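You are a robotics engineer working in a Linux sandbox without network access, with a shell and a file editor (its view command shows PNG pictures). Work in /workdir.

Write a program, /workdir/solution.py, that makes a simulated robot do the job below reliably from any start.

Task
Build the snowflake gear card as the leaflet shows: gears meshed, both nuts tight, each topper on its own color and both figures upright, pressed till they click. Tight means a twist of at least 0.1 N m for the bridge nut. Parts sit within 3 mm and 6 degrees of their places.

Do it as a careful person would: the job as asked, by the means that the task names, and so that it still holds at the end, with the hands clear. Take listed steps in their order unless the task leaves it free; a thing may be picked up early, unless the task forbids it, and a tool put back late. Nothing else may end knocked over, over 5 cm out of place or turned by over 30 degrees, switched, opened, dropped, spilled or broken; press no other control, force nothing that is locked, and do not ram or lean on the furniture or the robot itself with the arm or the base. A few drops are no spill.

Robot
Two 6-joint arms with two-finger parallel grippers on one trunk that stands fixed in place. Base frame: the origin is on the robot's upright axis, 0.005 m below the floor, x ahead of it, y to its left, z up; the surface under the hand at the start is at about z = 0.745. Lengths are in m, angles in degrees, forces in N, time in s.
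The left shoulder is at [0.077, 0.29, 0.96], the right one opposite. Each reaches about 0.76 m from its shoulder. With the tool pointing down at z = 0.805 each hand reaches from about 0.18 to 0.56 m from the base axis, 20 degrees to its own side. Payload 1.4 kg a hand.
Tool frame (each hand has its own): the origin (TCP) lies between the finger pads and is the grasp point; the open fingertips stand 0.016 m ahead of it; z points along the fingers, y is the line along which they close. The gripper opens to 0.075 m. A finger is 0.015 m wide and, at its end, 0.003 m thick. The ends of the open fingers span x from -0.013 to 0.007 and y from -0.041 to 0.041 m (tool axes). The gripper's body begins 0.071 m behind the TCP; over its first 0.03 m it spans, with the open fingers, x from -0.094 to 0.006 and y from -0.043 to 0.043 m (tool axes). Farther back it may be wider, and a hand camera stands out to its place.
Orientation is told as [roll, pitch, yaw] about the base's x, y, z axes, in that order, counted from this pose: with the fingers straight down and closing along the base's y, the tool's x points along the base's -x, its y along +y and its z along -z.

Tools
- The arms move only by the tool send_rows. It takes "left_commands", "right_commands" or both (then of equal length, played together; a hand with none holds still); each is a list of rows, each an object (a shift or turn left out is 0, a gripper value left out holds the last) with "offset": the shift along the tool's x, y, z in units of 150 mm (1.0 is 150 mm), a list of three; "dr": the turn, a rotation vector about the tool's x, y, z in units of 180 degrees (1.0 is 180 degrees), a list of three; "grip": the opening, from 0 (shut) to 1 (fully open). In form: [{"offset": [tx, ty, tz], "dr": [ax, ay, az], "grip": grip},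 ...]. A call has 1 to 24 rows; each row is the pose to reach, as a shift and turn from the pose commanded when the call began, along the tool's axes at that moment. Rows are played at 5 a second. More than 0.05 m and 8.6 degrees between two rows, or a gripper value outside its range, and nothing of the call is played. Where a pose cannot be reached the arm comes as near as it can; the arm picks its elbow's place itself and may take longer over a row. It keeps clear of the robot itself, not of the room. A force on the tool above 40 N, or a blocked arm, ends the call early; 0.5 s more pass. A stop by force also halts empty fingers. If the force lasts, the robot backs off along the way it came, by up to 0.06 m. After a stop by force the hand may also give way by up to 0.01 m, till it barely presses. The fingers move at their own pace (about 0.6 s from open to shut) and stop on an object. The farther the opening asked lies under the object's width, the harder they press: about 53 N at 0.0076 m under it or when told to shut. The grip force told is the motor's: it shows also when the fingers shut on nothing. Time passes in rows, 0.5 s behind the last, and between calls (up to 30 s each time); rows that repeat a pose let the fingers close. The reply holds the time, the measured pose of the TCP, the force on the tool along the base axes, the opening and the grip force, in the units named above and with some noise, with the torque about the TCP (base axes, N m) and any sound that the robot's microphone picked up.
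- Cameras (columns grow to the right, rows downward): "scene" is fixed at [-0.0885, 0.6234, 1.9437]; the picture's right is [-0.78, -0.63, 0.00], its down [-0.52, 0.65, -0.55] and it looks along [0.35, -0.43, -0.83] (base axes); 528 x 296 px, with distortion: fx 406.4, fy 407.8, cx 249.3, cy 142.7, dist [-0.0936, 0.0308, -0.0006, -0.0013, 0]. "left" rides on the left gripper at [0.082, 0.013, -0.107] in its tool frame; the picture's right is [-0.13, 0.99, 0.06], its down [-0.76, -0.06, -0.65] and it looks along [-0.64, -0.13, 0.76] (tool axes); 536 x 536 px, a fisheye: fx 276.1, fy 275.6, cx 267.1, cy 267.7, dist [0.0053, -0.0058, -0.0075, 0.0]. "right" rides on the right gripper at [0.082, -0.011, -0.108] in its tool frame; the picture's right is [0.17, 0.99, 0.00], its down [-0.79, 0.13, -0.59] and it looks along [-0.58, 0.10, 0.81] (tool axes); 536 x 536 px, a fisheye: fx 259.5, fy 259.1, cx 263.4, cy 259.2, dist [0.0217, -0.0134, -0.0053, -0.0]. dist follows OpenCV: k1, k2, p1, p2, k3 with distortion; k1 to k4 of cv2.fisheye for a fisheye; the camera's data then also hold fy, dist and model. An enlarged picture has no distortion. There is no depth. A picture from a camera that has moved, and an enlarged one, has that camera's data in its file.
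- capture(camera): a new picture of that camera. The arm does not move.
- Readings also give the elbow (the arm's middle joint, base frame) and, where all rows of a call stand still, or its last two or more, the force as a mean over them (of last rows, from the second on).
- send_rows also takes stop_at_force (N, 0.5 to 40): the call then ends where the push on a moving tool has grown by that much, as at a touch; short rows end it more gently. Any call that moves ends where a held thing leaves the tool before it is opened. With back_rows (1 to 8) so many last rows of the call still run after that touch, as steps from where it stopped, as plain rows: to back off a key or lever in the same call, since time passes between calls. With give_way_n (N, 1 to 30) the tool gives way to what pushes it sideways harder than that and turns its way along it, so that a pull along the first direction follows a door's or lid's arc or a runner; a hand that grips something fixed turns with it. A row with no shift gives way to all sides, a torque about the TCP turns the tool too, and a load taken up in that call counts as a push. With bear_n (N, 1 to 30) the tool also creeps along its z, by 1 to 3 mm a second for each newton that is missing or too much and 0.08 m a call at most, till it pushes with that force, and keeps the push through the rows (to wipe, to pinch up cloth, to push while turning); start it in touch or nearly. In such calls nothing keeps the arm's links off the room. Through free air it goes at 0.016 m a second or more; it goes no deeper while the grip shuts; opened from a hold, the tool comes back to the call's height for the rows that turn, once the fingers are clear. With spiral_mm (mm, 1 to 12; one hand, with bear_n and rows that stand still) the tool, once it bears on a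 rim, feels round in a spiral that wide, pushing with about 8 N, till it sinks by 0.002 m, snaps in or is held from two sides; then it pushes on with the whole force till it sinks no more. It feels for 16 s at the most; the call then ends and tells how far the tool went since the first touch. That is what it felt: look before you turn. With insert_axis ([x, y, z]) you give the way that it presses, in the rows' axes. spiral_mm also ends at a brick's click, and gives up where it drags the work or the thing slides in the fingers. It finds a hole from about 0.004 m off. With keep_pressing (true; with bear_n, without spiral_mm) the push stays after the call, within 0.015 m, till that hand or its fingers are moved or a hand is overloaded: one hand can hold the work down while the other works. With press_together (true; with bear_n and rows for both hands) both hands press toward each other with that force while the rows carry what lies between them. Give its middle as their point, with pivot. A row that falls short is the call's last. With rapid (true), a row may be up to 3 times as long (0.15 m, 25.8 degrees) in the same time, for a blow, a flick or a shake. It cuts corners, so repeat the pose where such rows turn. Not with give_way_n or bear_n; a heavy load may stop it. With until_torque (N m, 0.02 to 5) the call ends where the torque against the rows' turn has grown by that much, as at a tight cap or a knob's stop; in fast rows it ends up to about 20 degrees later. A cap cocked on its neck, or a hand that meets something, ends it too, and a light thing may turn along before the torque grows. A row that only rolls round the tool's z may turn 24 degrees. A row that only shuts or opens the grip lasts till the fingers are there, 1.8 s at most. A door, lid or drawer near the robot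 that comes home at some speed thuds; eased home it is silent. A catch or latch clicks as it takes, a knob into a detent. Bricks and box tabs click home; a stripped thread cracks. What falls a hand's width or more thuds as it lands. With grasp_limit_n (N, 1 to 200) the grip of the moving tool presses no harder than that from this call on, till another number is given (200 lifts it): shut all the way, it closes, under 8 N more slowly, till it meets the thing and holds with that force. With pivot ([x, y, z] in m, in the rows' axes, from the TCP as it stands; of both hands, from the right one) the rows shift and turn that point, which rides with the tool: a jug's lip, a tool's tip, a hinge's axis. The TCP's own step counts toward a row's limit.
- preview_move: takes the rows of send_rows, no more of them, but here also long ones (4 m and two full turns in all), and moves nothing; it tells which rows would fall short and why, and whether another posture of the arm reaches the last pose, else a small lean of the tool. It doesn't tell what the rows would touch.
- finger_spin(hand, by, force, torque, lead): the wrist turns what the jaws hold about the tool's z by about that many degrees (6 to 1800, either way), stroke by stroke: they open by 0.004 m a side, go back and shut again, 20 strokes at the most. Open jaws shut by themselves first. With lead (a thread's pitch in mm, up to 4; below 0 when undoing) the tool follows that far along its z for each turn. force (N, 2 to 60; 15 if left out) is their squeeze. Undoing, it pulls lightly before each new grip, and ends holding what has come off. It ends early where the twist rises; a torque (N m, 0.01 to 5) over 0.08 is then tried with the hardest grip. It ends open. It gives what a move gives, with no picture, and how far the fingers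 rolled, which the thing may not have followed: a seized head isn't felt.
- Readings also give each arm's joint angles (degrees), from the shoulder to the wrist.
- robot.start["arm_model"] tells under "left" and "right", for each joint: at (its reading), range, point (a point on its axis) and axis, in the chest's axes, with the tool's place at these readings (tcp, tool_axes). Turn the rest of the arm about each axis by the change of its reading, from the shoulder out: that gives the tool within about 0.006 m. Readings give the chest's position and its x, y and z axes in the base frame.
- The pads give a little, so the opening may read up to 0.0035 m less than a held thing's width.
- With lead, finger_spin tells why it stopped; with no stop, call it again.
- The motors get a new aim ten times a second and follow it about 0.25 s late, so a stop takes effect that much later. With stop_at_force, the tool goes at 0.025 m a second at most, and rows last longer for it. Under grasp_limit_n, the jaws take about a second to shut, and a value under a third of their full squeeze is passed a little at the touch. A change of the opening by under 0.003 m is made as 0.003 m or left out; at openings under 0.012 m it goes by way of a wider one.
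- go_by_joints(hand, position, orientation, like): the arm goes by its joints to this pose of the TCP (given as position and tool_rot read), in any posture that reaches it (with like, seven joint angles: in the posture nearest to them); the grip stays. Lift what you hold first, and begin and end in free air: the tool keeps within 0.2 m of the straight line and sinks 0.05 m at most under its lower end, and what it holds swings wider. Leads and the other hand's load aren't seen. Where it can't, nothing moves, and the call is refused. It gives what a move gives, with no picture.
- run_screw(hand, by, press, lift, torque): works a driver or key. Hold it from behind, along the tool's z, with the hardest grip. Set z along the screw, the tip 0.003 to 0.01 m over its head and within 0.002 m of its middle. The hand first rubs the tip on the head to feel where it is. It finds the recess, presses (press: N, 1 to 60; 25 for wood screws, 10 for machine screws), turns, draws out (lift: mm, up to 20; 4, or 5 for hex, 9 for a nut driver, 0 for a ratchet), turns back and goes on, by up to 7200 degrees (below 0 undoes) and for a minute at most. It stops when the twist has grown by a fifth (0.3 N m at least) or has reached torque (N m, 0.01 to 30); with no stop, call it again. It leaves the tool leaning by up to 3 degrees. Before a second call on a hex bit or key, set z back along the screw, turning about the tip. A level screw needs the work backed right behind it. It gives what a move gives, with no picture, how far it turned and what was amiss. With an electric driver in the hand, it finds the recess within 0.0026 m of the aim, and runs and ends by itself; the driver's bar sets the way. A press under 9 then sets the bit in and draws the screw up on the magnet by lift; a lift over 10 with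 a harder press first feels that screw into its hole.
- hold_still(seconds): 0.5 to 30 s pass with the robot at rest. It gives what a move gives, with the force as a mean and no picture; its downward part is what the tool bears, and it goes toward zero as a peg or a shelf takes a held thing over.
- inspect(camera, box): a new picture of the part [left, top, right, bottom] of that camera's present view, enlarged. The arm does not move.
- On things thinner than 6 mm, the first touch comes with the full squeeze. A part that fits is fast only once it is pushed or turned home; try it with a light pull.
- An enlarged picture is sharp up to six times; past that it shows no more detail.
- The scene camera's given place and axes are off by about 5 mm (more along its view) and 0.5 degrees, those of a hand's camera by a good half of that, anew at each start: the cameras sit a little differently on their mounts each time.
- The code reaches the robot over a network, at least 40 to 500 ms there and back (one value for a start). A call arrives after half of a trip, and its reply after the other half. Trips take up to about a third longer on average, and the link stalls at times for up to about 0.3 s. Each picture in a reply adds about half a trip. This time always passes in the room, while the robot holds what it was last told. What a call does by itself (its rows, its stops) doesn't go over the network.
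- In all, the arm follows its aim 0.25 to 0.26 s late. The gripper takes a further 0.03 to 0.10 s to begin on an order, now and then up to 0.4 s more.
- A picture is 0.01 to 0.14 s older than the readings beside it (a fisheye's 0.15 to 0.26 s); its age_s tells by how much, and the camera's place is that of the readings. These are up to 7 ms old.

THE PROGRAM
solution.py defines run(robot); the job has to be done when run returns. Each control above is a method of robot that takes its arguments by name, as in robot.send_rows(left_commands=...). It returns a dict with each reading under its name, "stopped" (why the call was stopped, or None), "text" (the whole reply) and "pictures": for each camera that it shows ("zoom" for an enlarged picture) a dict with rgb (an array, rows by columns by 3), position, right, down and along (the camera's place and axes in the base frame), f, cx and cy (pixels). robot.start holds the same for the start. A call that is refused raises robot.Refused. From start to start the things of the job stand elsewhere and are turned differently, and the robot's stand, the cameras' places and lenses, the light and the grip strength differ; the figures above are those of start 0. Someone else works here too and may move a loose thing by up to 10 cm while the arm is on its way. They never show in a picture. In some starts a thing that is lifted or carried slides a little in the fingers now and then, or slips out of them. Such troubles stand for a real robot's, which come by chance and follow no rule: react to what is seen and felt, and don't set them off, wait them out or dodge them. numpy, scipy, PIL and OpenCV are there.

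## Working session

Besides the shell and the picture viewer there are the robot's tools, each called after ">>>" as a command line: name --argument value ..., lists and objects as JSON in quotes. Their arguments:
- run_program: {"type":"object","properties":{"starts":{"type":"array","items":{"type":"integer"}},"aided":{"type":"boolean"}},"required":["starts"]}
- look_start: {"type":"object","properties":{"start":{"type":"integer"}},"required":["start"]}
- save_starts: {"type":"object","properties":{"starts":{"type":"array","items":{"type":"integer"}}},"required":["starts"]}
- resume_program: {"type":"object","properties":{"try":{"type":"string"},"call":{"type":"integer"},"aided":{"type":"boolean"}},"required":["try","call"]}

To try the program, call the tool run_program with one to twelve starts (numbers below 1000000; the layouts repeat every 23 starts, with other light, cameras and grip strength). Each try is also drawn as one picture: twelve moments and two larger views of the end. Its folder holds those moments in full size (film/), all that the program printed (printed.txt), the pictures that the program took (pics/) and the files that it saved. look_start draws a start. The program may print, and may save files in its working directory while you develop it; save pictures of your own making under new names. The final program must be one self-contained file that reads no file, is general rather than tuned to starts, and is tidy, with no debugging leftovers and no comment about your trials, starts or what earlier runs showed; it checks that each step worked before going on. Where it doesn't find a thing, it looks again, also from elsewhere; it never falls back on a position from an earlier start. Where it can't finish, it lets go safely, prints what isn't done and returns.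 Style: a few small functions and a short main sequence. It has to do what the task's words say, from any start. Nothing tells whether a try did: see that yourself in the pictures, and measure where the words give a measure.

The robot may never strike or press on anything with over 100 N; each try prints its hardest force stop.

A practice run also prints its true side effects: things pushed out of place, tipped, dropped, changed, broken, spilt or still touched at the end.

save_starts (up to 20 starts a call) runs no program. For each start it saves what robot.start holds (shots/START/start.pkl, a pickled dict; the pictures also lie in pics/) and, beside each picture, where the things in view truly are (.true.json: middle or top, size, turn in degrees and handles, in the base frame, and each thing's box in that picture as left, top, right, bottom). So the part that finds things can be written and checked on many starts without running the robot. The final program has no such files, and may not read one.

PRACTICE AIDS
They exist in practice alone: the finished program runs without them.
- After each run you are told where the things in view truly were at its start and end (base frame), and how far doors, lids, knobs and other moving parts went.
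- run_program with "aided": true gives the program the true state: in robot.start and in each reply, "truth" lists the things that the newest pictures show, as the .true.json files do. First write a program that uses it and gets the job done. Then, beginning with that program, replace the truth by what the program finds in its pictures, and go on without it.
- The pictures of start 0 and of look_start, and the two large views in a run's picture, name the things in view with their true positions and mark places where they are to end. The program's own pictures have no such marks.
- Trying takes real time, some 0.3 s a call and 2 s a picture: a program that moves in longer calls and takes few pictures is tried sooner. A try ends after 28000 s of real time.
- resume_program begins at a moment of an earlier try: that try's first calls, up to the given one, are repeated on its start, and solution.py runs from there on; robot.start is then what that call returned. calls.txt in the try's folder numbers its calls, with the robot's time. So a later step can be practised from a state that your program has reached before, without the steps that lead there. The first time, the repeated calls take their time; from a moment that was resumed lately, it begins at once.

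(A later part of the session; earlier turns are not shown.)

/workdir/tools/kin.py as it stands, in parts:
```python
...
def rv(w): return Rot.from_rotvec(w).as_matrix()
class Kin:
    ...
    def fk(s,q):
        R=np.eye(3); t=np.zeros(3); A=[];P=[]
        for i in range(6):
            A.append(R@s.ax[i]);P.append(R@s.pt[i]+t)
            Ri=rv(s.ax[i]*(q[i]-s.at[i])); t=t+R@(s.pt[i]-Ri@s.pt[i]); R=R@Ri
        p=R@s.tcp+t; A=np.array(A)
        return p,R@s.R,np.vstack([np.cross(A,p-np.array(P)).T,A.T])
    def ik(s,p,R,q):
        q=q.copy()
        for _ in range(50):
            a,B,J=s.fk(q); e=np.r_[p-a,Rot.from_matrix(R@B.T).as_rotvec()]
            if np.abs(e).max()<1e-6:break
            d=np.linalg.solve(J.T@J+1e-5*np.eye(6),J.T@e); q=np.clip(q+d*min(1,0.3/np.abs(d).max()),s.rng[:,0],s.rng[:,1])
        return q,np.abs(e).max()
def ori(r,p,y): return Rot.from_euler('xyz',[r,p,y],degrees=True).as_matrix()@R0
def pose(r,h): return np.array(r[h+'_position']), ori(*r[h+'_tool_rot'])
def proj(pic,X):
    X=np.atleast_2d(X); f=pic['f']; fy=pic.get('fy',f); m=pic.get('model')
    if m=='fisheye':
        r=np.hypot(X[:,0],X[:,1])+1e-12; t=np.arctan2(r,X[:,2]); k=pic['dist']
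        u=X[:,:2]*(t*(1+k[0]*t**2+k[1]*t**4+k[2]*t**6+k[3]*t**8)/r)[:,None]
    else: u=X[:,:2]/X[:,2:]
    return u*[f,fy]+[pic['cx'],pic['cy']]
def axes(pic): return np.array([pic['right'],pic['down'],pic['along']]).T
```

View /tmp/m.png

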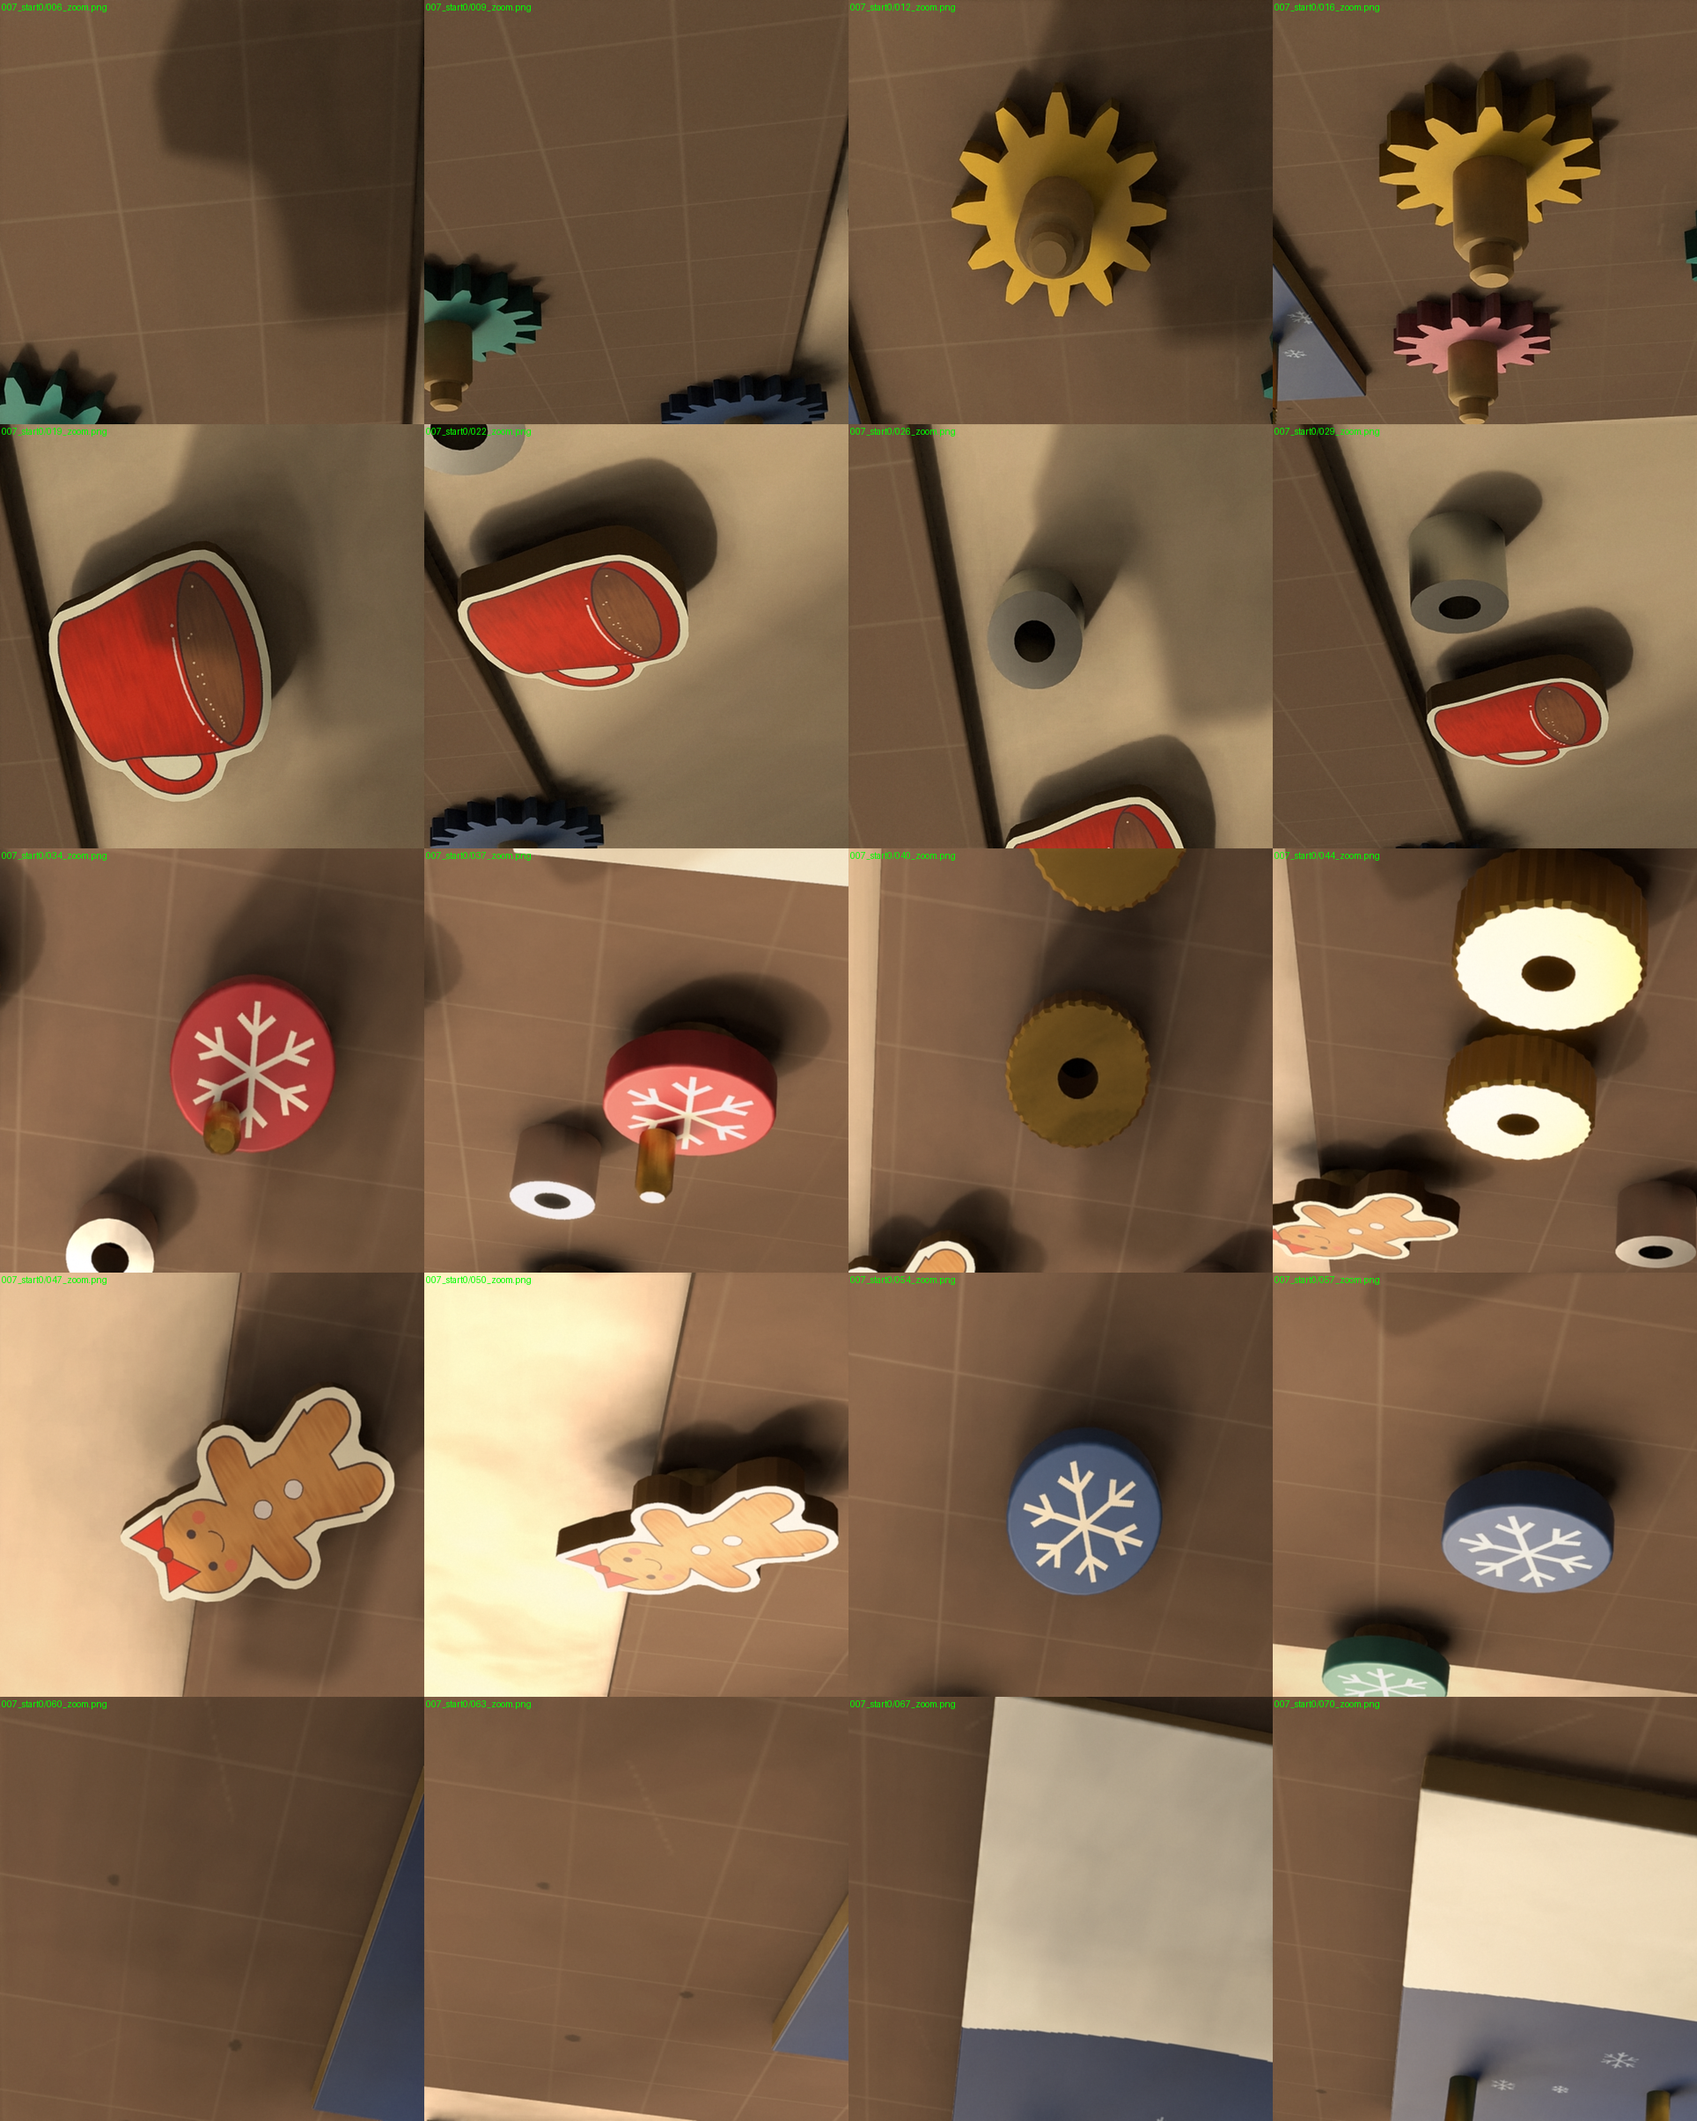

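View /tmp/m2.png

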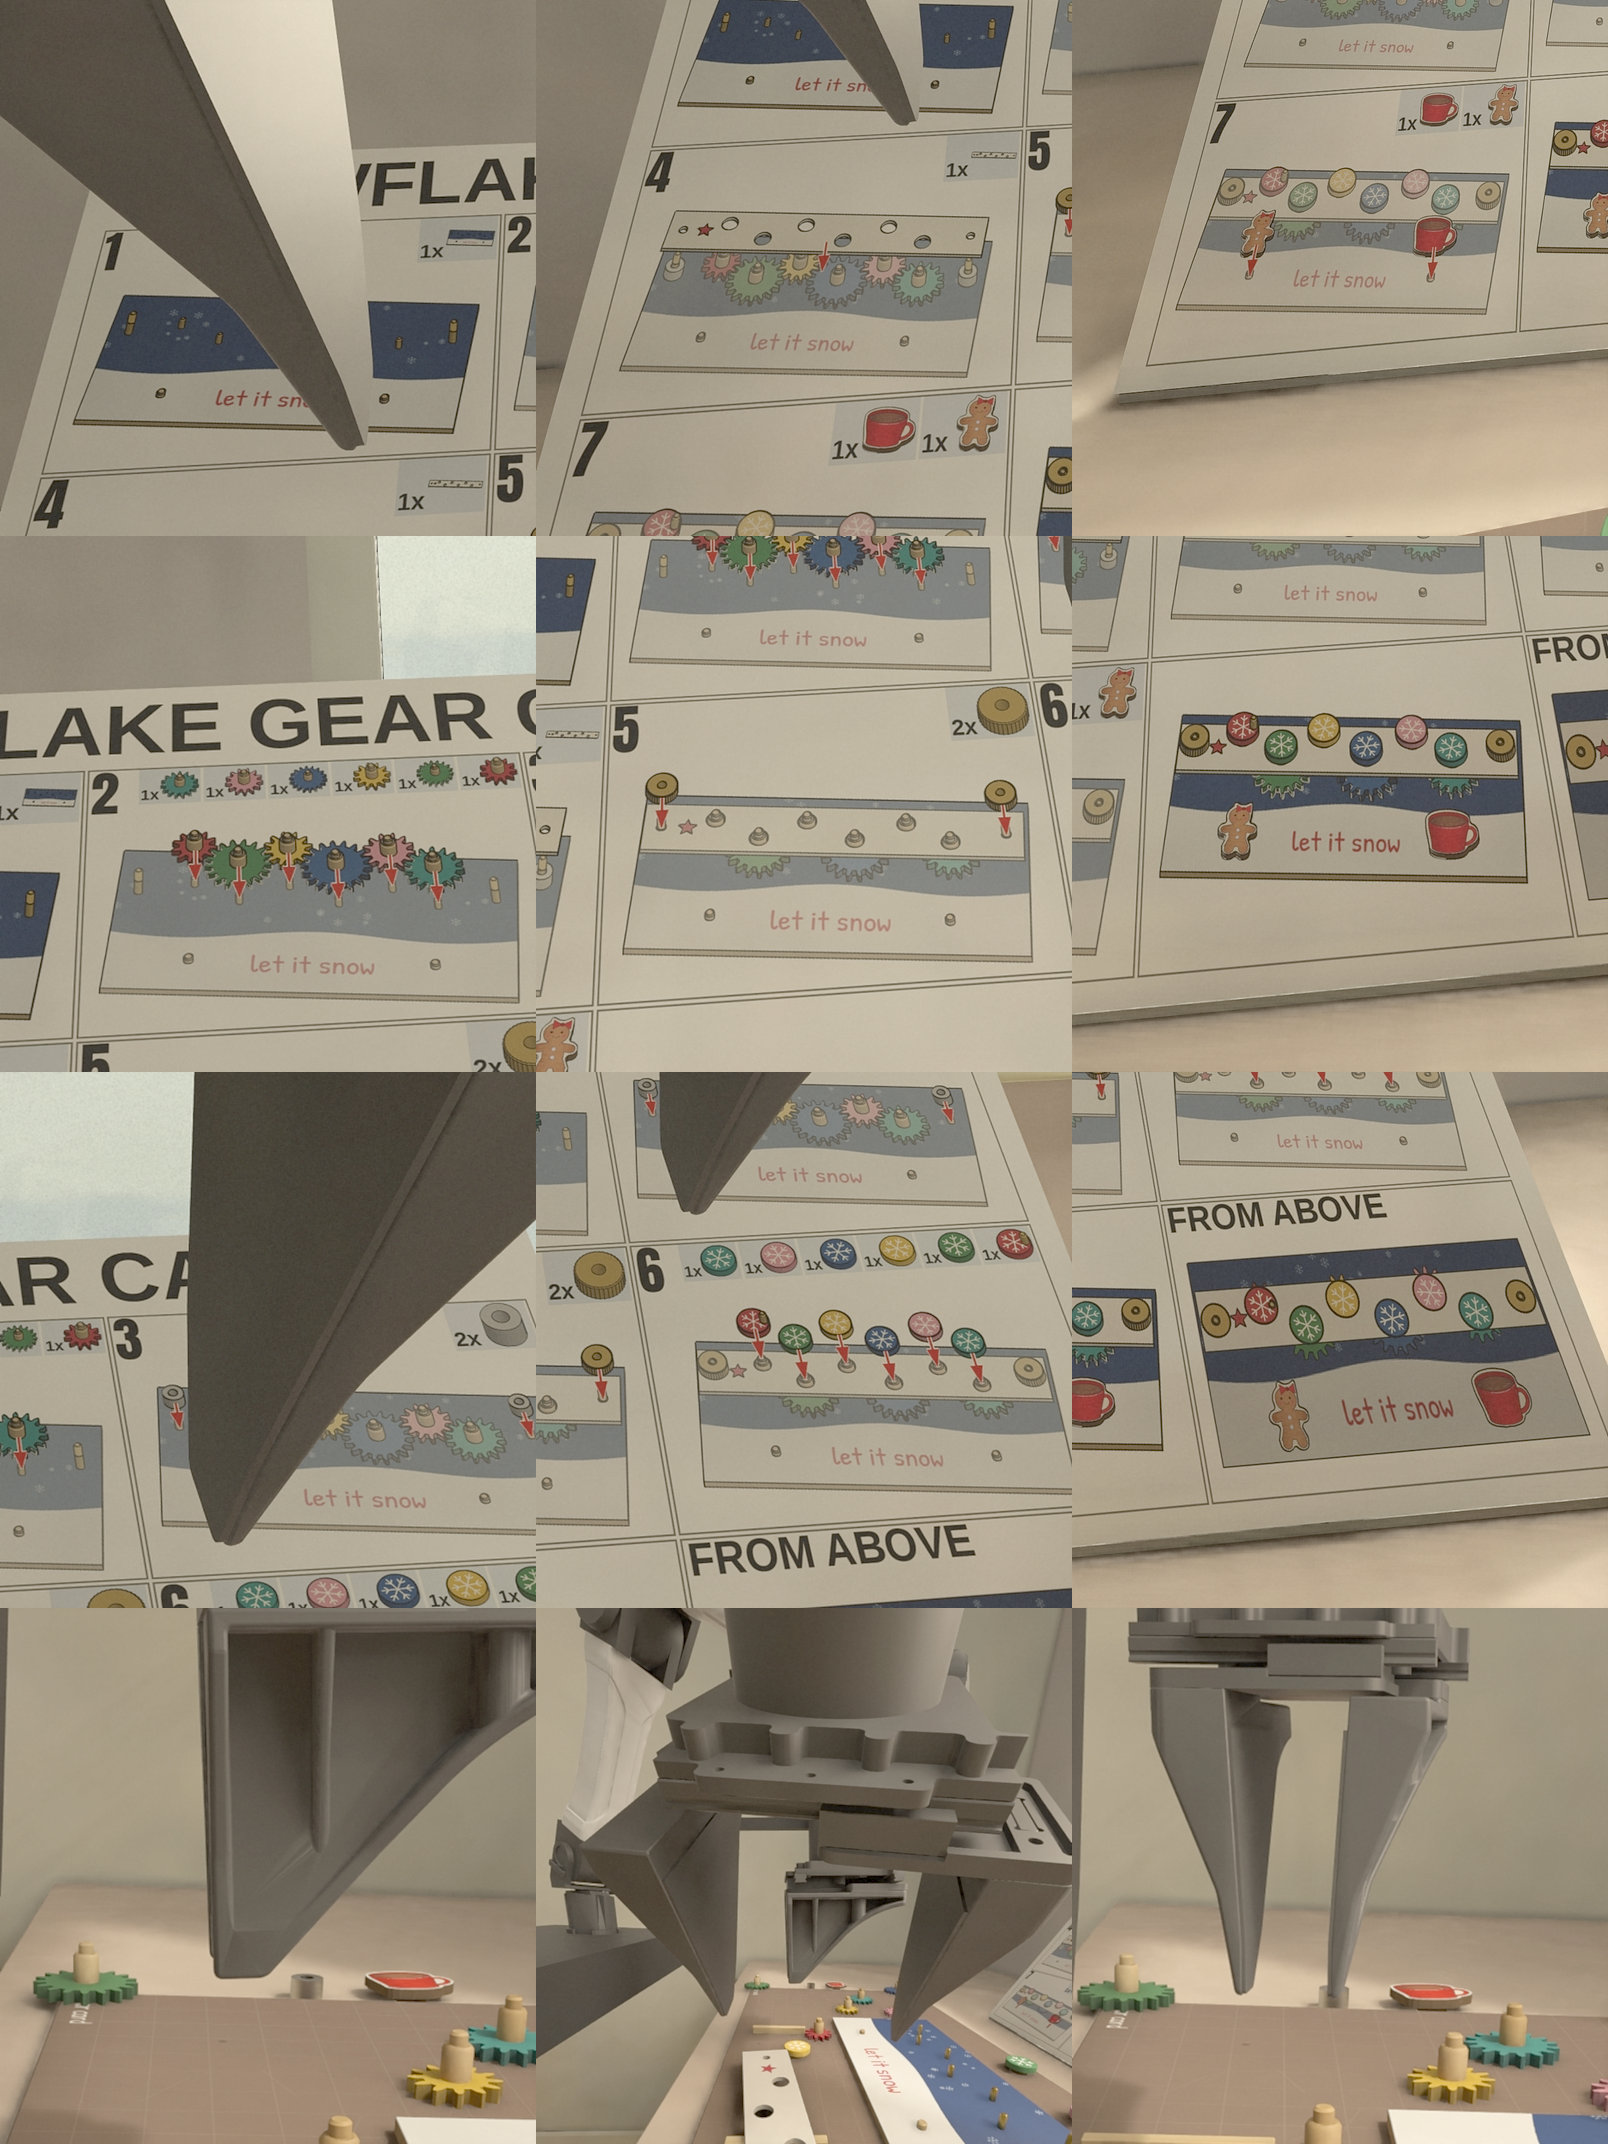

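```bash
cd /workdir; cat > tools/vis0.py <<'EOF'
import numpy as np, cv2
from kin import *
from scipy import ndimage as ndi
def T_(R=np.eye(3),p=(0,0,0)):
    T=np.eye(4);T[:3,:3]=R;T[:3,3]=p;return T
inv=np.linalg.inv
def tr(T,X): return X@T[:3,:3].T+T[:3,3]
def campose(pic): return T_(Rot.from_matrix(axes(pic)).as_matrix(),pic['position'])
def rays(pic,uv):
    u=(np.atleast_2d(uv)-[pic['cx'],pic['cy']])/[pic['f'],pic.get('fy',pic['f'])]
    if pic.get('model')=='fisheye':
        d=np.hypot(*u.T)+1e-12;t=d.copy();k=pic['dist']
        for _ in range(20): t=d/(1+k[0]*t**2+k[1]*t**4+k[2]*t**6+k[3]*t**8)
        return np.c_[u*(np.sin(t)/d)[:,None],np.cos(t)]
    r=np.c_[u,np.ones(len(u))]; return r/np.linalg.norm(r,axis=1)[:,None]
def ortho(pic,T,xs,ys,z=0):
    X,Y=np.meshgrid(xs,ys); P=tr(T,np.c_[X.ravel(),Y.ravel(),np.full(X.size,z)])
    uv=proj(pic,P); uv[P[:,2]<0.42*np.linalg.norm(P,axis=1)]=-9
    return cv2.remap(pic['rgb'],uv.reshape(*X.shape,2).astype(np.float32),None,cv2.INTER_CUBIC)
def edges(pic,img,T,P,N,W,reach):
    X=tr(T,P); uv=proj(pic,X)
    t=proj(pic,tr(T,P+1e-4*np.cross([0,0,1],N)))-uv; n=t[:,::-1]*[1,-1]; n/=np.linalg.norm(n,axis=1)[:,None]
    n*=np.sign(((proj(pic,tr(T,P+1e-4*N))-uv)*n).sum(1))[:,None]
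    s=np.arange(-reach-2,reach+2.01,0.5)
    m=(uv[:,None]+s[None,:,None]*n[:,None]).astype(np.float32)
    pr=cv2.remap(img,m,None,cv2.INTER_CUBIC,borderMode=cv2.BORDER_REPLICATE)
    g=(ndi.gaussian_filter1d(pr,1.5,axis=1,order=1)*W[:,None]).sum(2)[:,3:-3]; s=s[3:-3]
    k=np.argmax(g[:,1:-1]*np.exp(-(s[1:-1]/reach)**2/2),1)+1; i=np.arange(len(P))
    a,b,c=g[i,k-1],g[i,k],g[i,k+1]
    off=s[k]+0.25*np.clip((a-c)/(a-2*b+c-1e-9),-2,2)
    ok=(b>1.0)&(uv>3).all(1)&(uv<532).all(1)&(X[:,2]>0.45*np.linalg.norm(X,axis=1))
    return uv+off[:,None]*n,n,ok,b
def fit(pic,T,P,N,W,reaches=(12,8,4,2,2)):
    img=cv2.GaussianBlur(pic['rgb'].astype(np.float32),(0,0),0.6)
    for reach in reaches:
        e,n,ok,b=edges(pic,img,T,P,N,W,reach)
        for c in (reach/2,reach/4,reach/8):
            res=lambda T:((proj(pic,tr(T,P))-e)*n).sum(1)
            r=res(T); step=lambda d:T@T_(rv(d[3:]),d[:3])
            J=np.array([(res(step(d*1e-5))-r)/1e-5 for d in np.eye(6)]).T
            w=ok/(1+(r/c)**2)**2*np.minimum(1,b/6)
            T=step(-np.linalg.solve(J.T@(J*w[:,None])+np.eye(6),J.T@(w*r)))
    return T,r,ok
def poly(pts,step):
    P=[];N=[]
    for a,b in zip(pts[:-1],pts[1:]):
        a=np.array(a,float);b=np.array(b,float);L=np.linalg.norm(b-a);k=max(1,int(L/step))
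        P+=[np.r_[a+(b-a)*(i+.5)/k,0] for i in range(k)];N+=[[(b-a)[1]/L,-(b-a)[0]/L,0]]*k
    return np.array(P),np.array(N)
EOF
cat > /tmp/a.py <<'EOF'
import sys,json,pickle; sys.path.insert(0,'tools')
from vis0 import *
from scipy.optimize import least_squares
np.set_printoptions(suppress=True,linewidth=200,precision=4)
pic=json.load(open('runs/004_start0/pics/005_left.json')); pic['rgb']=cv2.imread('runs/004_start0/pics/005_left.png')[:,:,::-1].copy()
c=np.array([[582,131],[137,158],[199,306],[541,300]])/1.2
def corners(W,H): return np.array([[-W,-H,0],[W,-H,0],[W,H,0],[-W,H,0]])/2
T0=inv(campose(pic))@T_(rv([0,0,-np.pi/2]),[.49,.03,.755])
s=least_squares(lambda x:(proj(pic,tr(T0@T_(rv(x[3:6]),x[:3]),corners(.296,x[6])))-c).ravel(),np.r_[np.zeros(6),.15])
print(s.x,s.fun); T=T0@T_(rv(s.x[3:6]),s.x[:3])
for H in s.x[6]+np.arange(-4,5)*0.0005:
    P,N=poly(corners(.296,H)[[0,1,2,3,0],:2],0.003); W=np.where(P[:,1:2]<-0.015,[[-.58,-.58,-.58]],[[.7,0,-.7]])
    T1,r,ok=fit(pic,T,P,N,W); print(H,np.mean(np.minimum(r[ok]**2,.25))**.5,ok.mean())
print(campose(pic)@T)
o=ortho(pic,T,np.arange(-.16,.16,.00025),np.arange(.09,-.09,-.00025)); cv2.imwrite('/tmp/m.png',o[:,:,::-1])
EOF
python3 /tmp/a.py
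```

```text
[-0.0357 -0.013   0.0052 -0.0582  0.0609 -0.0017  0.1414] [-0.1106  0.0702 -0.1099 -0.0557  0.0996 -0.0235  0.109   0.0175]
0.13935806824297758 0.2500739506884553 0.9375
0.13985806824297758 0.2317060939989602 0.9375
0.14035806824297758 0.19675073172237809 0.9444444444444444
0.14085806824297759 0.1500090025752851 0.9444444444444444
0.14135806824297759 0.12502100781528844 0.9413793103448276
0.1418580682429776 0.15055084057103882 0.9413793103448276
0.1423580682429776 0.19397425416897943 0.9413793103448276
0.1428580682429776 0.2267601336915628 0.9413793103448276
0.1433580682429776 0.24780645675455887 0.9413793103448276
[[-0.0035  0.9983  0.058   0.477 ]
 [-0.9981  0.0001 -0.0609  0.0657]
 [-0.0608 -0.0581  0.9965  0.7602]
 [ 0.      0.      0.      1.    ]]
```

View /tmp/m.png

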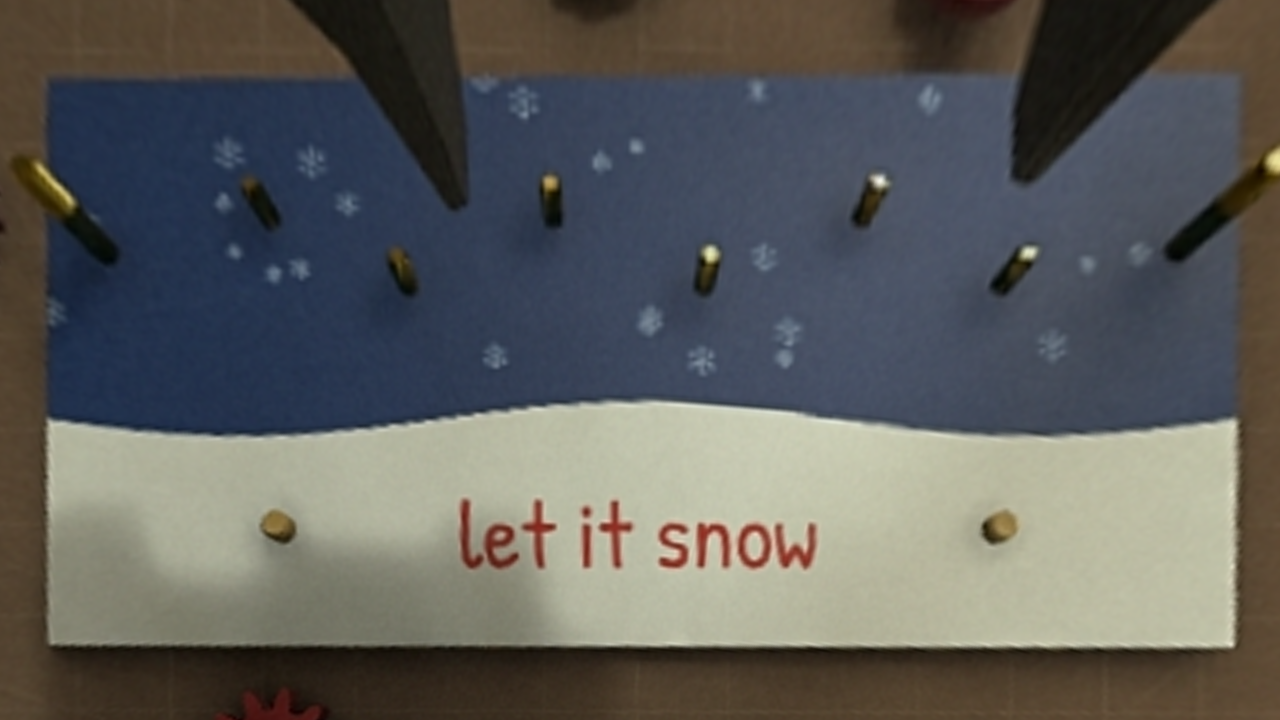

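```bash
cd /workdir; cat > /tmp/b.py <<'EOF'
import sys,json,pickle; sys.path.insert(0,'tools')
from vis0 import *
from scipy.optimize import least_squares
np.set_printoptions(suppress=True,linewidth=200,precision=3)
def wave(u): return -10.7+3.15*np.cos(u*2*np.pi/146.67)
def model(k):
    P,N=poly(np.array([[-110,-52.5],[110,-52.5],[110,52.5],[-110,52.5],[-110,-52.5]]),2.0)
    W=np.where(P[:,1:2]<-10.7,[[-.58,-.58,-.58]],[[.7,0,-.7]])
    u=np.linspace(108,-108,100); P2,N2=poly(np.c_[u,wave(u)],2)
    return np.r_[P,P2]*k,np.r_[N,N2],np.r_[W,np.tile([-.7,-.7,0],(len(P2),1))]
def coarse(pic,Tc,k):
    xs=np.arange(.25,.8,.003);ys=np.arange(-.35,.35,.003)
    o=ortho(pic,inv(Tc),xs,ys,.755).astype(np.float32)+4
    L=np.log(o); br=L[...,2]-L[...,0]; v=L.mean(2)
    blue=np.clip((br-.05)/.1,0,1)*(v>3.3); white=np.clip((v-4.5)/.4,0,1)*(L[...,0]-L[...,1]<.12)*(1-blue)
    best=(-1e9,)
    for a in np.radians(np.arange(-110,-69,3)):
        g=np.arange(-60,61)*.003/k; X,Y=np.meshgrid(g,g); u=X*np.cos(a)+Y*np.sin(a); w=-X*np.sin(a)+Y*np.cos(a)
        ins=(abs(u)<110)&(abs(w)<52.5); near=(abs(u)<125)&(abs(w)<65)
        s=sum(cv2.filter2D(m.astype(np.float32),-1,(2.*t-near).astype(np.float32),borderType=0) for m,t in((blue,ins&(w>wave(u))),(white,ins&(w<wave(u)))))
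        i,j=np.unravel_index(s.argmax(),s.shape)
        best=max(best,(s.max(),a,xs[j],ys[i]))
    return T_(rv([0,0,best[1]]),[best[2],best[3],.755])
if __name__=='__main__':
  out={}
  for s,k in ((0,.296/220),(1,.266/220),(2,.259/220)):
    D=pickle.load(open(f'runs/005_start{s}/log.pkl','rb')); M=model(k); res=[]
    for e in D['log']:
        if 'pic' not in e: continue
        pic=e['pic'];Tc=campose(pic)
        inits=[inv(Tc)@x['Tc']@x['T'] for x in res if x['h']==e['h'] and x['good']>150][-1:]
        if e['tag']=='rand': inits.append(inv(Tc)@coarse(pic,Tc,k))
        T,r,ok=max((fit(pic,T0,*M,reaches=(24,16,12,8,4,2,2)) for T0 in inits),key=lambda f:(f[2]&(abs(f[1])<.4)).sum())
        res.append(dict(h=e['h'],tag=e['tag'],T=T,Tc=Tc,good=(ok&(abs(r)<.4)).sum(),r=e['r'],pic=pic,p=e['p'],R=e['R']))
    print(s,[int(x['good']) for x in res if x['tag']=='rand'])
    out[s]=dict(k=k,res=res,start=D['start'])
  pickle.dump(out,open('/tmp/track.pkl','wb'))
  ims=[]
  for s in out:
    k=out[s]['k']; st=np.array([ortho(x['pic'],x['T'],np.arange(-115,115,.125)*k,np.arange(55,-55,-.125)*k) for x in out[s]['res'] if x['tag']=='rand' and x['good']>180][:14]).astype(np.float32)
    st[st.max(3)<8]=np.nan; ims.append(np.nan_to_num(np.nanmedian(st[:,::2,::2],0)).astype(np.uint8))
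  cv2.imwrite('/tmp/m.png',np.vstack(ims)[:,:,::-1])
EOF
python3 /tmp/b.py 2>&1 | grep -v Warn
```

```text
  st[st.max(3)<8]=np.nan; ims.append(np.nan_to_num(np.nanmedian(st[:,::2,::2],0)).astype(np.uint8))
0 [389, 239, 396, 243, 333, 210, 307, 231, 390, 261, 282, 383, 247, 258, 160, 237, 355, 221, 355, 301, 359, 354, 401, 253, 275, 392, 354, 392, 368, 336, 373, 338]
1 [255, 279, 300, 273, 360, 299, 311, 292, 329, 210, 271, 305, 300, 193, 202, 242, 370, 142, 230, 213, 270, 288, 350, 259, 275, 287, 346, 386, 383, 292, 276, 197]
2 [405, 374, 394, 389, 421, 342, 395, 369, 413, 367, 356, 415, 379, 378, 336, 378, 337, 316, 267, 305, 343, 336, 361, 328, 337, 312, 306, 325, 341, 333, 328, 268]
```

View /tmp/m.png

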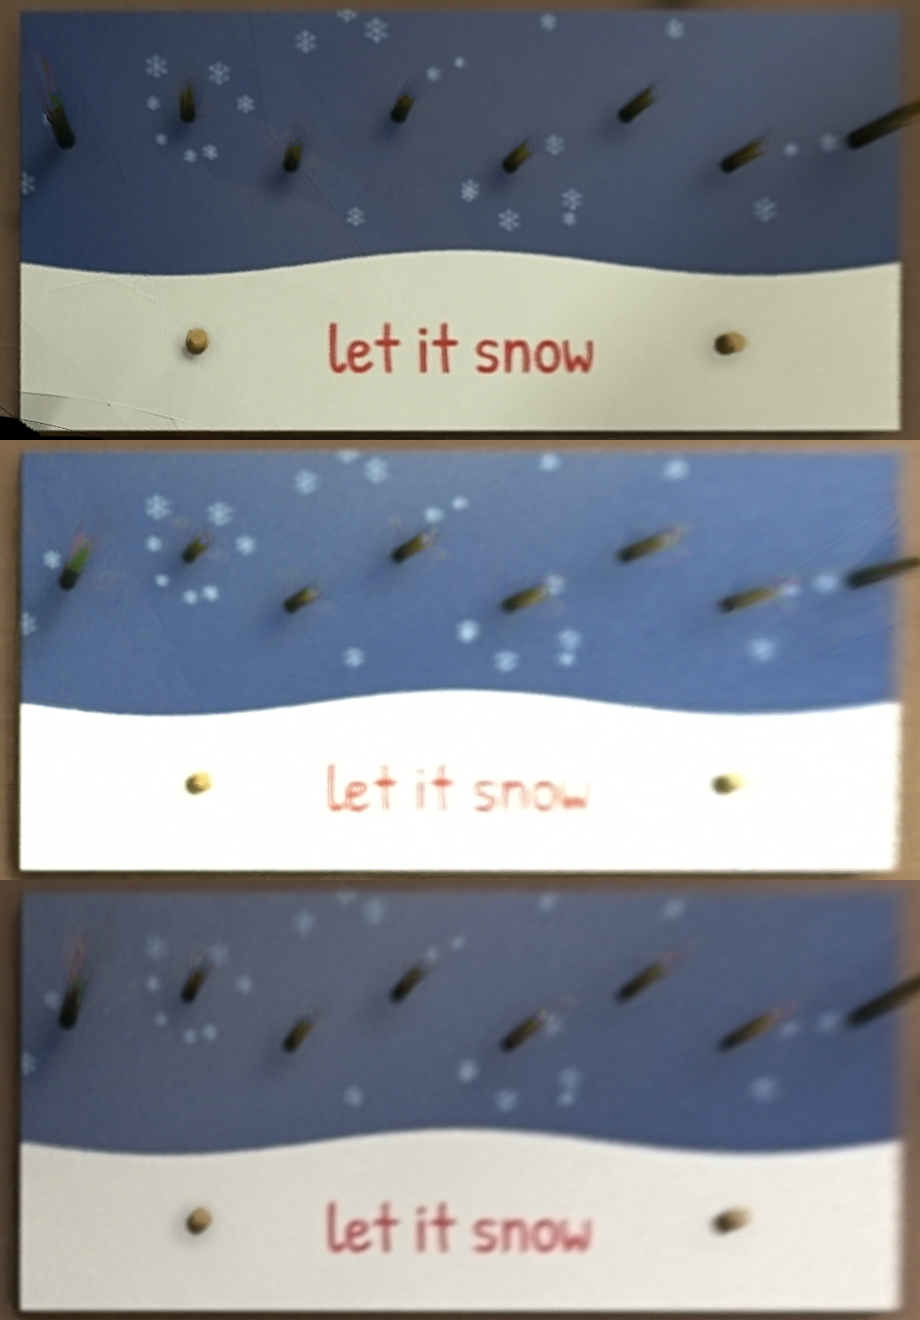

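```bash
cd /workdir; cat > /tmp/c.py <<'EOF'
import sys,json,pickle; sys.path.insert(0,'tools')
from vis0 import *
from scipy.optimize import least_squares
np.set_printoptions(suppress=True,linewidth=200,precision=2)
O=pickle.load(open('/tmp/track.pkl','rb'))
for s in O:
  for h in ('left','right'):
    K=Kin(O[s]['start'],h); R=[x for x in O[s]['res'] if x['h']==h and x['good']>180]
    Ms=[inv(T_(*pose(x['r'],h)[::-1]))@x['Tc'] for x in R]; M=T_(Rot.from_matrix([m[:3,:3] for m in Ms]).mean().as_matrix(),np.mean([m[:3,3] for m in Ms],0))
    Q=[];G=[]
    for x in R:
        q=np.radians(x['r'][h+'_joint angles'])[[0,1,3,4,5,6]]; t=x['Tc']@inv(M); q2=K.ik(t[:3,3],t[:3,:3],q)[0]; Q.append(q2); x['dq']=np.degrees(q2-q)
        p,Rr,J=K.fk(q2); G.append(-(J[:3]+np.cross(J[3:].T,Rr@[-.04,0,-.12]).T)[2])
    def res(v,full=False):
        C=T_(rv([0,0,v[3]]),v[:3]); o=[]
        for x,q,g in zip(R,Q,G):
            if x['tag']!='rand' and not full: continue
            p,Rr,J=K.fk(q+v[5:11]+v[17:23]*g); Mt=M@T_(rv(v[14:17]),v[11:14]); T=x['T'].copy(); T[:3,3]*=1+v[4]
            t=C@inv(T)@inv(Mt); o.append(np.r_[(t[:3,3]-p)*1000,np.degrees(Rot.from_matrix(t[:3,:3]@Rr.T).as_rotvec())])
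        o=np.array(o)
        return o if full else np.r_[(o*[1,1,1,4,4,4]).ravel(),v[5:11]/.05,v[11:14]/.002,v[14:17]/.004,v[17:23]/.1]
    v=least_squares(res,np.r_[.5,0,.755,-1.57,np.zeros(19)],x_scale=.01).x
    o=res(v,True); rand=np.array([x['tag']=='rand' for x in R])
    print(s,h,'card',v[:3]*1000,np.degrees(v[3]).round(1),'scale%',round(v[4]*100,2),'off',np.degrees(v[5:11]),'flex',np.degrees(v[17:23]),'mount',v[11:14]*1000,np.degrees(v[14:17]))
    print('   rms rand',o[rand].std(0),'stair',o[~rand].mean(0),o[~rand].std(0),'dq',np.std([x['dq'] for x in R],0))
    if s==2 and h=='right':
        for x,q,e in list(zip(R,Q,o)):
            J=K.fk(q)[2]; print(x['tag'][0],np.degrees(np.linalg.solve(J,np.r_[e[:3]/1000,np.radians(e[3:])])),e[:3].round(1))
EOF
python3 /tmp/c.py 2>&1 | sed 's/  */ /g'
```

```text
0 left card [502.04 48.8 760.55] -92.4 scale% 2.01 off [-0. -0.72 0.1 -2.11 -1.15 -1.69] flex [ 0. 1.13 -2.37 -0.66 -0.16 -0.13] mount [-0.01 -0.7 5.68] [-0.15 -0.13 -0.07]
 rms rand [0.46 1.36 0.69 0.25 0.15 0.24] stair [ 0.32 0.16 -0.32 -0.12 -0.09 -0.07] [0.74 1.02 0.28 0.05 0.06 0.1 ] dq [0.03 0.04 0.05 0.04 0.03 0.04]
0 right card [482.11 58.62 765.02] -91.6 scale% 3.75 off [ 0. -1.99 1.09 2.34 0.71 2.52] flex [ 0. 1.97 -3.22 5.28 -0.19 -0.06] mount [-1.3 0.3 2.48] [-0.21 -0.03 0.04]
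 rms rand [0.59 0.99 1.12 0.13 0.27 0.16] stair [-0.14 -0.05 -1.44 -0.05 0.02 -0.03] [0.62 1.08 0.63 0.09 0.07 0.08] dq [0.03 0.03 0.07 0.04 0.05 0.04]
1 left card [455.71 -24.87 759.73] -89.4 scale% 2.59 off [ 0. -0.05 -2.82 3.63 -0.4 -0.91] flex [ 0. -1.04 6.25 1.18 2.21 -0.05] mount [-2.82 1.1 -0.98] [0.05 0.16 0.26]
 rms rand [1.01 1.18 1.51 0.37 0.42 0.18] stair [ 0.03 2.15 -1.04 -0.11 -0.07 0.01] [0.57 1.21 0.61 0.04 0.11 0.11] dq [0.04 0.04 0.05 0.05 0.03 0.03]
1 right card [474.22 -22.2 752.86] -89.3 scale% 2.08 off [-0. -1.58 0.31 -1.56 2.24 1.68] flex [-0. 1.77 -0.68 2.62 2.15 0. ] mount [ 0.1 -0.89 -2.8 ] [ 0.1 -0.11 -0.06]
 rms rand [0.73 1.14 0.6 0.28 0.15 0.21] stair [ 0.15 -0.36 -0.32 0.02 0.12 0.04] [0.6 1. 0.32 0.03 0.05 0.09] dq [0.04 0.05 0.06 0.04 0.03 0.03]
2 left card [546.52 -19.75 769.35] -86.3 scale% 2.19 off [-0. -1.31 -1.51 -0.6 0.73 1.85] flex [ 0. 1.25 2.05 2.31 3.79 -0.09] mount [-0.05 0.51 2.25] [-0.12 0.04 0.03]
 rms rand [0.69 1.1 0.71 0.2 0.14 0.28] stair [-0.22 1.45 -0.82 -0.13 0.07 0.04] [0.63 1. 0.38 0.04 0.07 0.08] dq [0.03 0.04 0.06 0.04 0.03 0.04]
2 right card [531.18 -28.76 763.63] -87.5 scale% 3.47 off [-0. -1.44 1.06 3.34 4.03 0.78] flex [-0. 1.65 -3.49 4.63 2.09 -0.02] mount [ 0.43 -1.07 0.32] [-0.09 0.03 0.02]
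 rms rand [0.63 0.95 0.6 0.21 0.17 0.25] stair [ 0.53 -0.34 -0.93 0.21 -0.03 0.16] [0.62 1.11 0.63 0.08 0.06 0.08] dq [0.04 0.04 0.06 0.04 0.03 0.03]
r [-0.2 -0.07 -0.06 0.17 -0.25 -0.2 ] [ 0.3 -1. 0.6]
r [-0.17 -0.95 1.67 -1.46 -0.3 -0.45] [-0.3 -1.3 0.5]
r [ 0.01 0.47 -1.04 0.75 0.33 0.27] [ 1.1 -0.1 0.6]
r [ 0.07 0.48 -0.83 0.64 0.13 0.04] [ 0.4 0.7 -0.5]
r [ 0.1 0. -0.01 -0.05 -0.13 -0.04] [-0.2 1.2 0.1]
r [ 0.06 0.05 -0.31 0.39 0.06 -0.01] [-0.2 0.3 0.8]
r [ 0. -0.58 1.27 -1.1 0.01 0.43] [-0.8 0. -0.7]
r [-0.02 0.15 -0.43 0.34 0.12 -0.02] [ 0.7 -0.2 0.7]
r [ 0.07 -0. 0.12 -0.2 -0.09 -0.15] [-0.3 0.7 -0.4]
r [-0.02 -0.93 1.99 -1.36 -0.07 0.04] [-1.5 -0.6 -0.8]
r [-0.18 0.16 -0.06 -0.03 0.04 0.02] [ 0.9 -1.3 -1. ]
r [ 0.05 0.04 0.09 -0.18 -0.27 0.02] [-0.3 1.2 -0.5]
r [-0.21 -0.04 -0.02 0.05 -0.28 -0.15] [ 0.3 -0.8 0.3]
r [-0.23 -0.12 0.18 -0.04 -0.51 -0.44] [-0.2 -1.1 -0.2]
r [ 0.28 0.13 -0.44 0.36 0.27 0.15] [-0.4 1.9 0.8]
r [ 0.19 0.45 -0.86 0.69 0.71 0.38] [ 0.5 0.4 -0.3]
s [-0.05 0.06 0.28 -0.45 -0.34 -0.21] [-0.1 0.4 -1.4]
s [-0.21 0.1 0.22 -0.7 -0.62 -0.2 ] [ 1.3 0.5 -1.1]
s [-0.25 0.09 0.27 -0.48 -0.36 -0.21] [ 0.8 -1.1 -1.6]
s [-0.27 0.08 0.3 -0.46 -0.36 -0.22] [ 0.8 -1.4 -1.7]
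s [-0.28 0.07 0.29 -0.47 -0.35 -0.25] [ 0.9 -1.4 -1.6]
s [-0.26 0.06 0.26 -0.46 -0.36 -0.23] [ 0.9 -1.2 -1.4]
s [-0.28 0.06 0.28 -0.47 -0.35 -0.26] [ 0.9 -1.4 -1.4]
s [-0.27 0.05 0.26 -0.37 -0.34 -0.23] [ 0.7 -1.4 -1.4]
s [-0.24 0.05 0.2 -0.33 -0.31 -0.2 ] [ 0.7 -1.2 -1.1]
s [-0.15 0.05 0.14 -0.26 -0.26 -0.17] [ 0.5 -0.6 -0.9]
s [-0.15 0.04 0.2 -0.3 -0.3 -0.22] [ 0.3 -0.5 -1. ]
s [ 0.05 -0.06 0.2 -0.28 -0.2 -0.13] [-0.3 0.9 -0.3]
s [ 0.04 0.01 0.17 -0.34 -0.24 -0.18] [-0.1 1. -0.6]
s [ 0.1 0.01 -0.03 -0.06 -0.12 -0.09] [-0.2 1.2 0.2]
s [ 0.08 0. 0.04 -0.18 -0.16 -0.1 ] [-0.1 1.2 -0. ]
s [ 0.06 -0.06 0.11 -0.2 -0.18 -0.09] [-0.2 1. 0.2]
s [ 0.07 0.02 0.05 -0.16 -0.14 -0.08] [-0.2 1. -0.2]
s [ 0.07 -0.1 0.26 -0.35 -0.2 -0.1 ] [-0.4 1.1 -0.1]
s [ 0.07 0.03 0.05 -0.23 -0.15 -0.08] [-0. 1.2 -0.3]
s [ 0.07 0.02 0.02 -0.14 -0.15 -0.09] [-0.1 1.1 -0.1]
s [ 0.03 -0.03 0.14 -0.26 -0.2 -0.1 ] [-0. 0.8 -0.1]
s [ 0.06 -0.01 0.1 -0.21 -0.16 -0.06] [-0.2 1. -0.2]
s [ 0.08 -0. 0.16 -0.25 -0.13 -0.1 ] [-0.4 1. -0.5]
s [-0.03 0. 0.2 -0.35 -0.23 -0.09] [ 0.1 0.4 -0.6]
s [-0.15 0.01 0.2 -0.38 -0.3 -0.14] [ 0.6 -0.4 -0.7]
s [-0.22 0.17 0.03 -0.31 -0.29 -0.14] [ 1.2 -0.9 -1.2]
s [-0.3 0.08 0.19 -0.64 -0.36 -0.46] [ 2.2 -1.2 -0.8]
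s [-0.34 0.06 0.35 -0.53 -0.37 -0.23] [ 1.1 -1.9 -1.7]
s [-0.29 0.05 0.33 -0.52 -0.37 -0.22] [ 0.9 -1.4 -1.5]
s [-0.3 0.2 0.15 -0.49 -0.36 -0.23] [ 1.4 -1.3 -1.9]
s [-0.29 0.06 0.26 -0.45 -0.36 -0.24] [ 1.1 -1.4 -1.4]
s [-0.33 0.05 0.36 -0.55 -0.39 -0.26] [ 1. -1.8 -1.7]
s [-0.27 0.11 0.18 -0.4 -0.34 -0.24] [ 1.1 -1.2 -1.4]
s [-0.3 0.09 0.21 -0.39 -0.38 -0.25] [ 1. -1.5 -1.4]
s [-0.26 0.04 0.3 -0.44 -0.34 -0.24] [ 0.7 -1.3 -1.4]
s [-0.28 0.09 0.19 -0.37 -0.32 -0.24] [ 1. -1.4 -1.4]
```

```bash
cd /workdir; cp /tmp/b.py tools/card0.py; cat > solution.py <<'EOF'
import sys; sys.path.insert(0,'/workdir/tools')
from card0 import *
def run(robot):
    cmd={h:pose(robot.start,h) for h in ('left','right')}
    K={h:Kin(robot.start,h) for h in cmd}; h='left'; k=.296/220; M=model(k)
    out=open('log.txt','w')
    def go(p,R,hold=1,grip=None,step=.04,**kw):
        p0,Rc=cmd[h]
        d=Rc.T@(np.array(p)-p0); w=Rot.from_matrix(Rc.T@R).as_rotvec()
        n=int(max(np.linalg.norm(d)/step,np.degrees(np.linalg.norm(w))/8))+1
        rows=[dict(offset=list(d/0.15*min(1,(i+1)/n)),dr=list(w/np.pi*min(1,(i+1)/n))) for i in range(n+hold)]
        if grip is not None:
            for x in rows: x['grip']=grip
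        r=robot.send_rows(**{h+'_commands':rows},**kw)
        if r['stopped']: print(r['stopped'],file=out)
        cmd[h]=(np.array(p),R)
        return r
    R=ori(0,-25,-25)
    r=go([.48,.08,.85],R,grip=0,hold=3); pic=robot.capture(camera=h)['pictures'][h]; Tc=campose(pic)
    Mt=inv(T_(*pose(r,h)[::-1]))@Tc
    C=[coarse(pic,Tc,k)]
    def look(r,tag):
        pic=robot.capture(camera=h)['pictures'][h]; Tc=campose(pic)
        T,res,ok=fit(pic,inv(Tc)@C[0],*M,reaches=(24,16,12,8,4,2,2)); C[0]=Tc@T
        q=np.radians(r[h+'_joint angles'])[[0,1,3,4,5,6]]; e=q-K[h].ik(*cmd[h],q)[0]; J=K[h].fk(q)[2]
        print(tag,'read',np.round(np.array(r[h+'_position'])*1000,1),'oncard',np.round((inv(T)@inv(Mt))[:3,3]*1000,1),'F',r[h+'_wrist_force'],'e',np.degrees(e).round(1),'tau',(J.T@np.r_[r.get(h+'_mean force',r[h+'_wrist_force']),r[h+'_torque']]).round(2),file=out)
    look(r,'high')
    r=go(tr(C[0],np.array([-.03,-.03,.04])),R); look(r,'low')
    P=tr(C[0],np.array([-.03,-.03,.02]))
    for d in (0,4,8,12,16,24,32,40,50,60,70,50,30,10,0,-20):
        r=go(P-[0,0,d/1000],R,step=.005,hold=3); look(r,d)
    r=go(P-[0,0,.02],R,step=.005); look(r,'press')
    for d in (5,10,20,30,40):
        r=go(P-[d/1000,0,.02],R,step=.005,hold=3); look(r,'drag%d'%d)
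    r=go(P+[0,0,.05],R); look(r,'up'); print(C[0],file=out)
    out.close()
EOF
```

```text
(no output)
```

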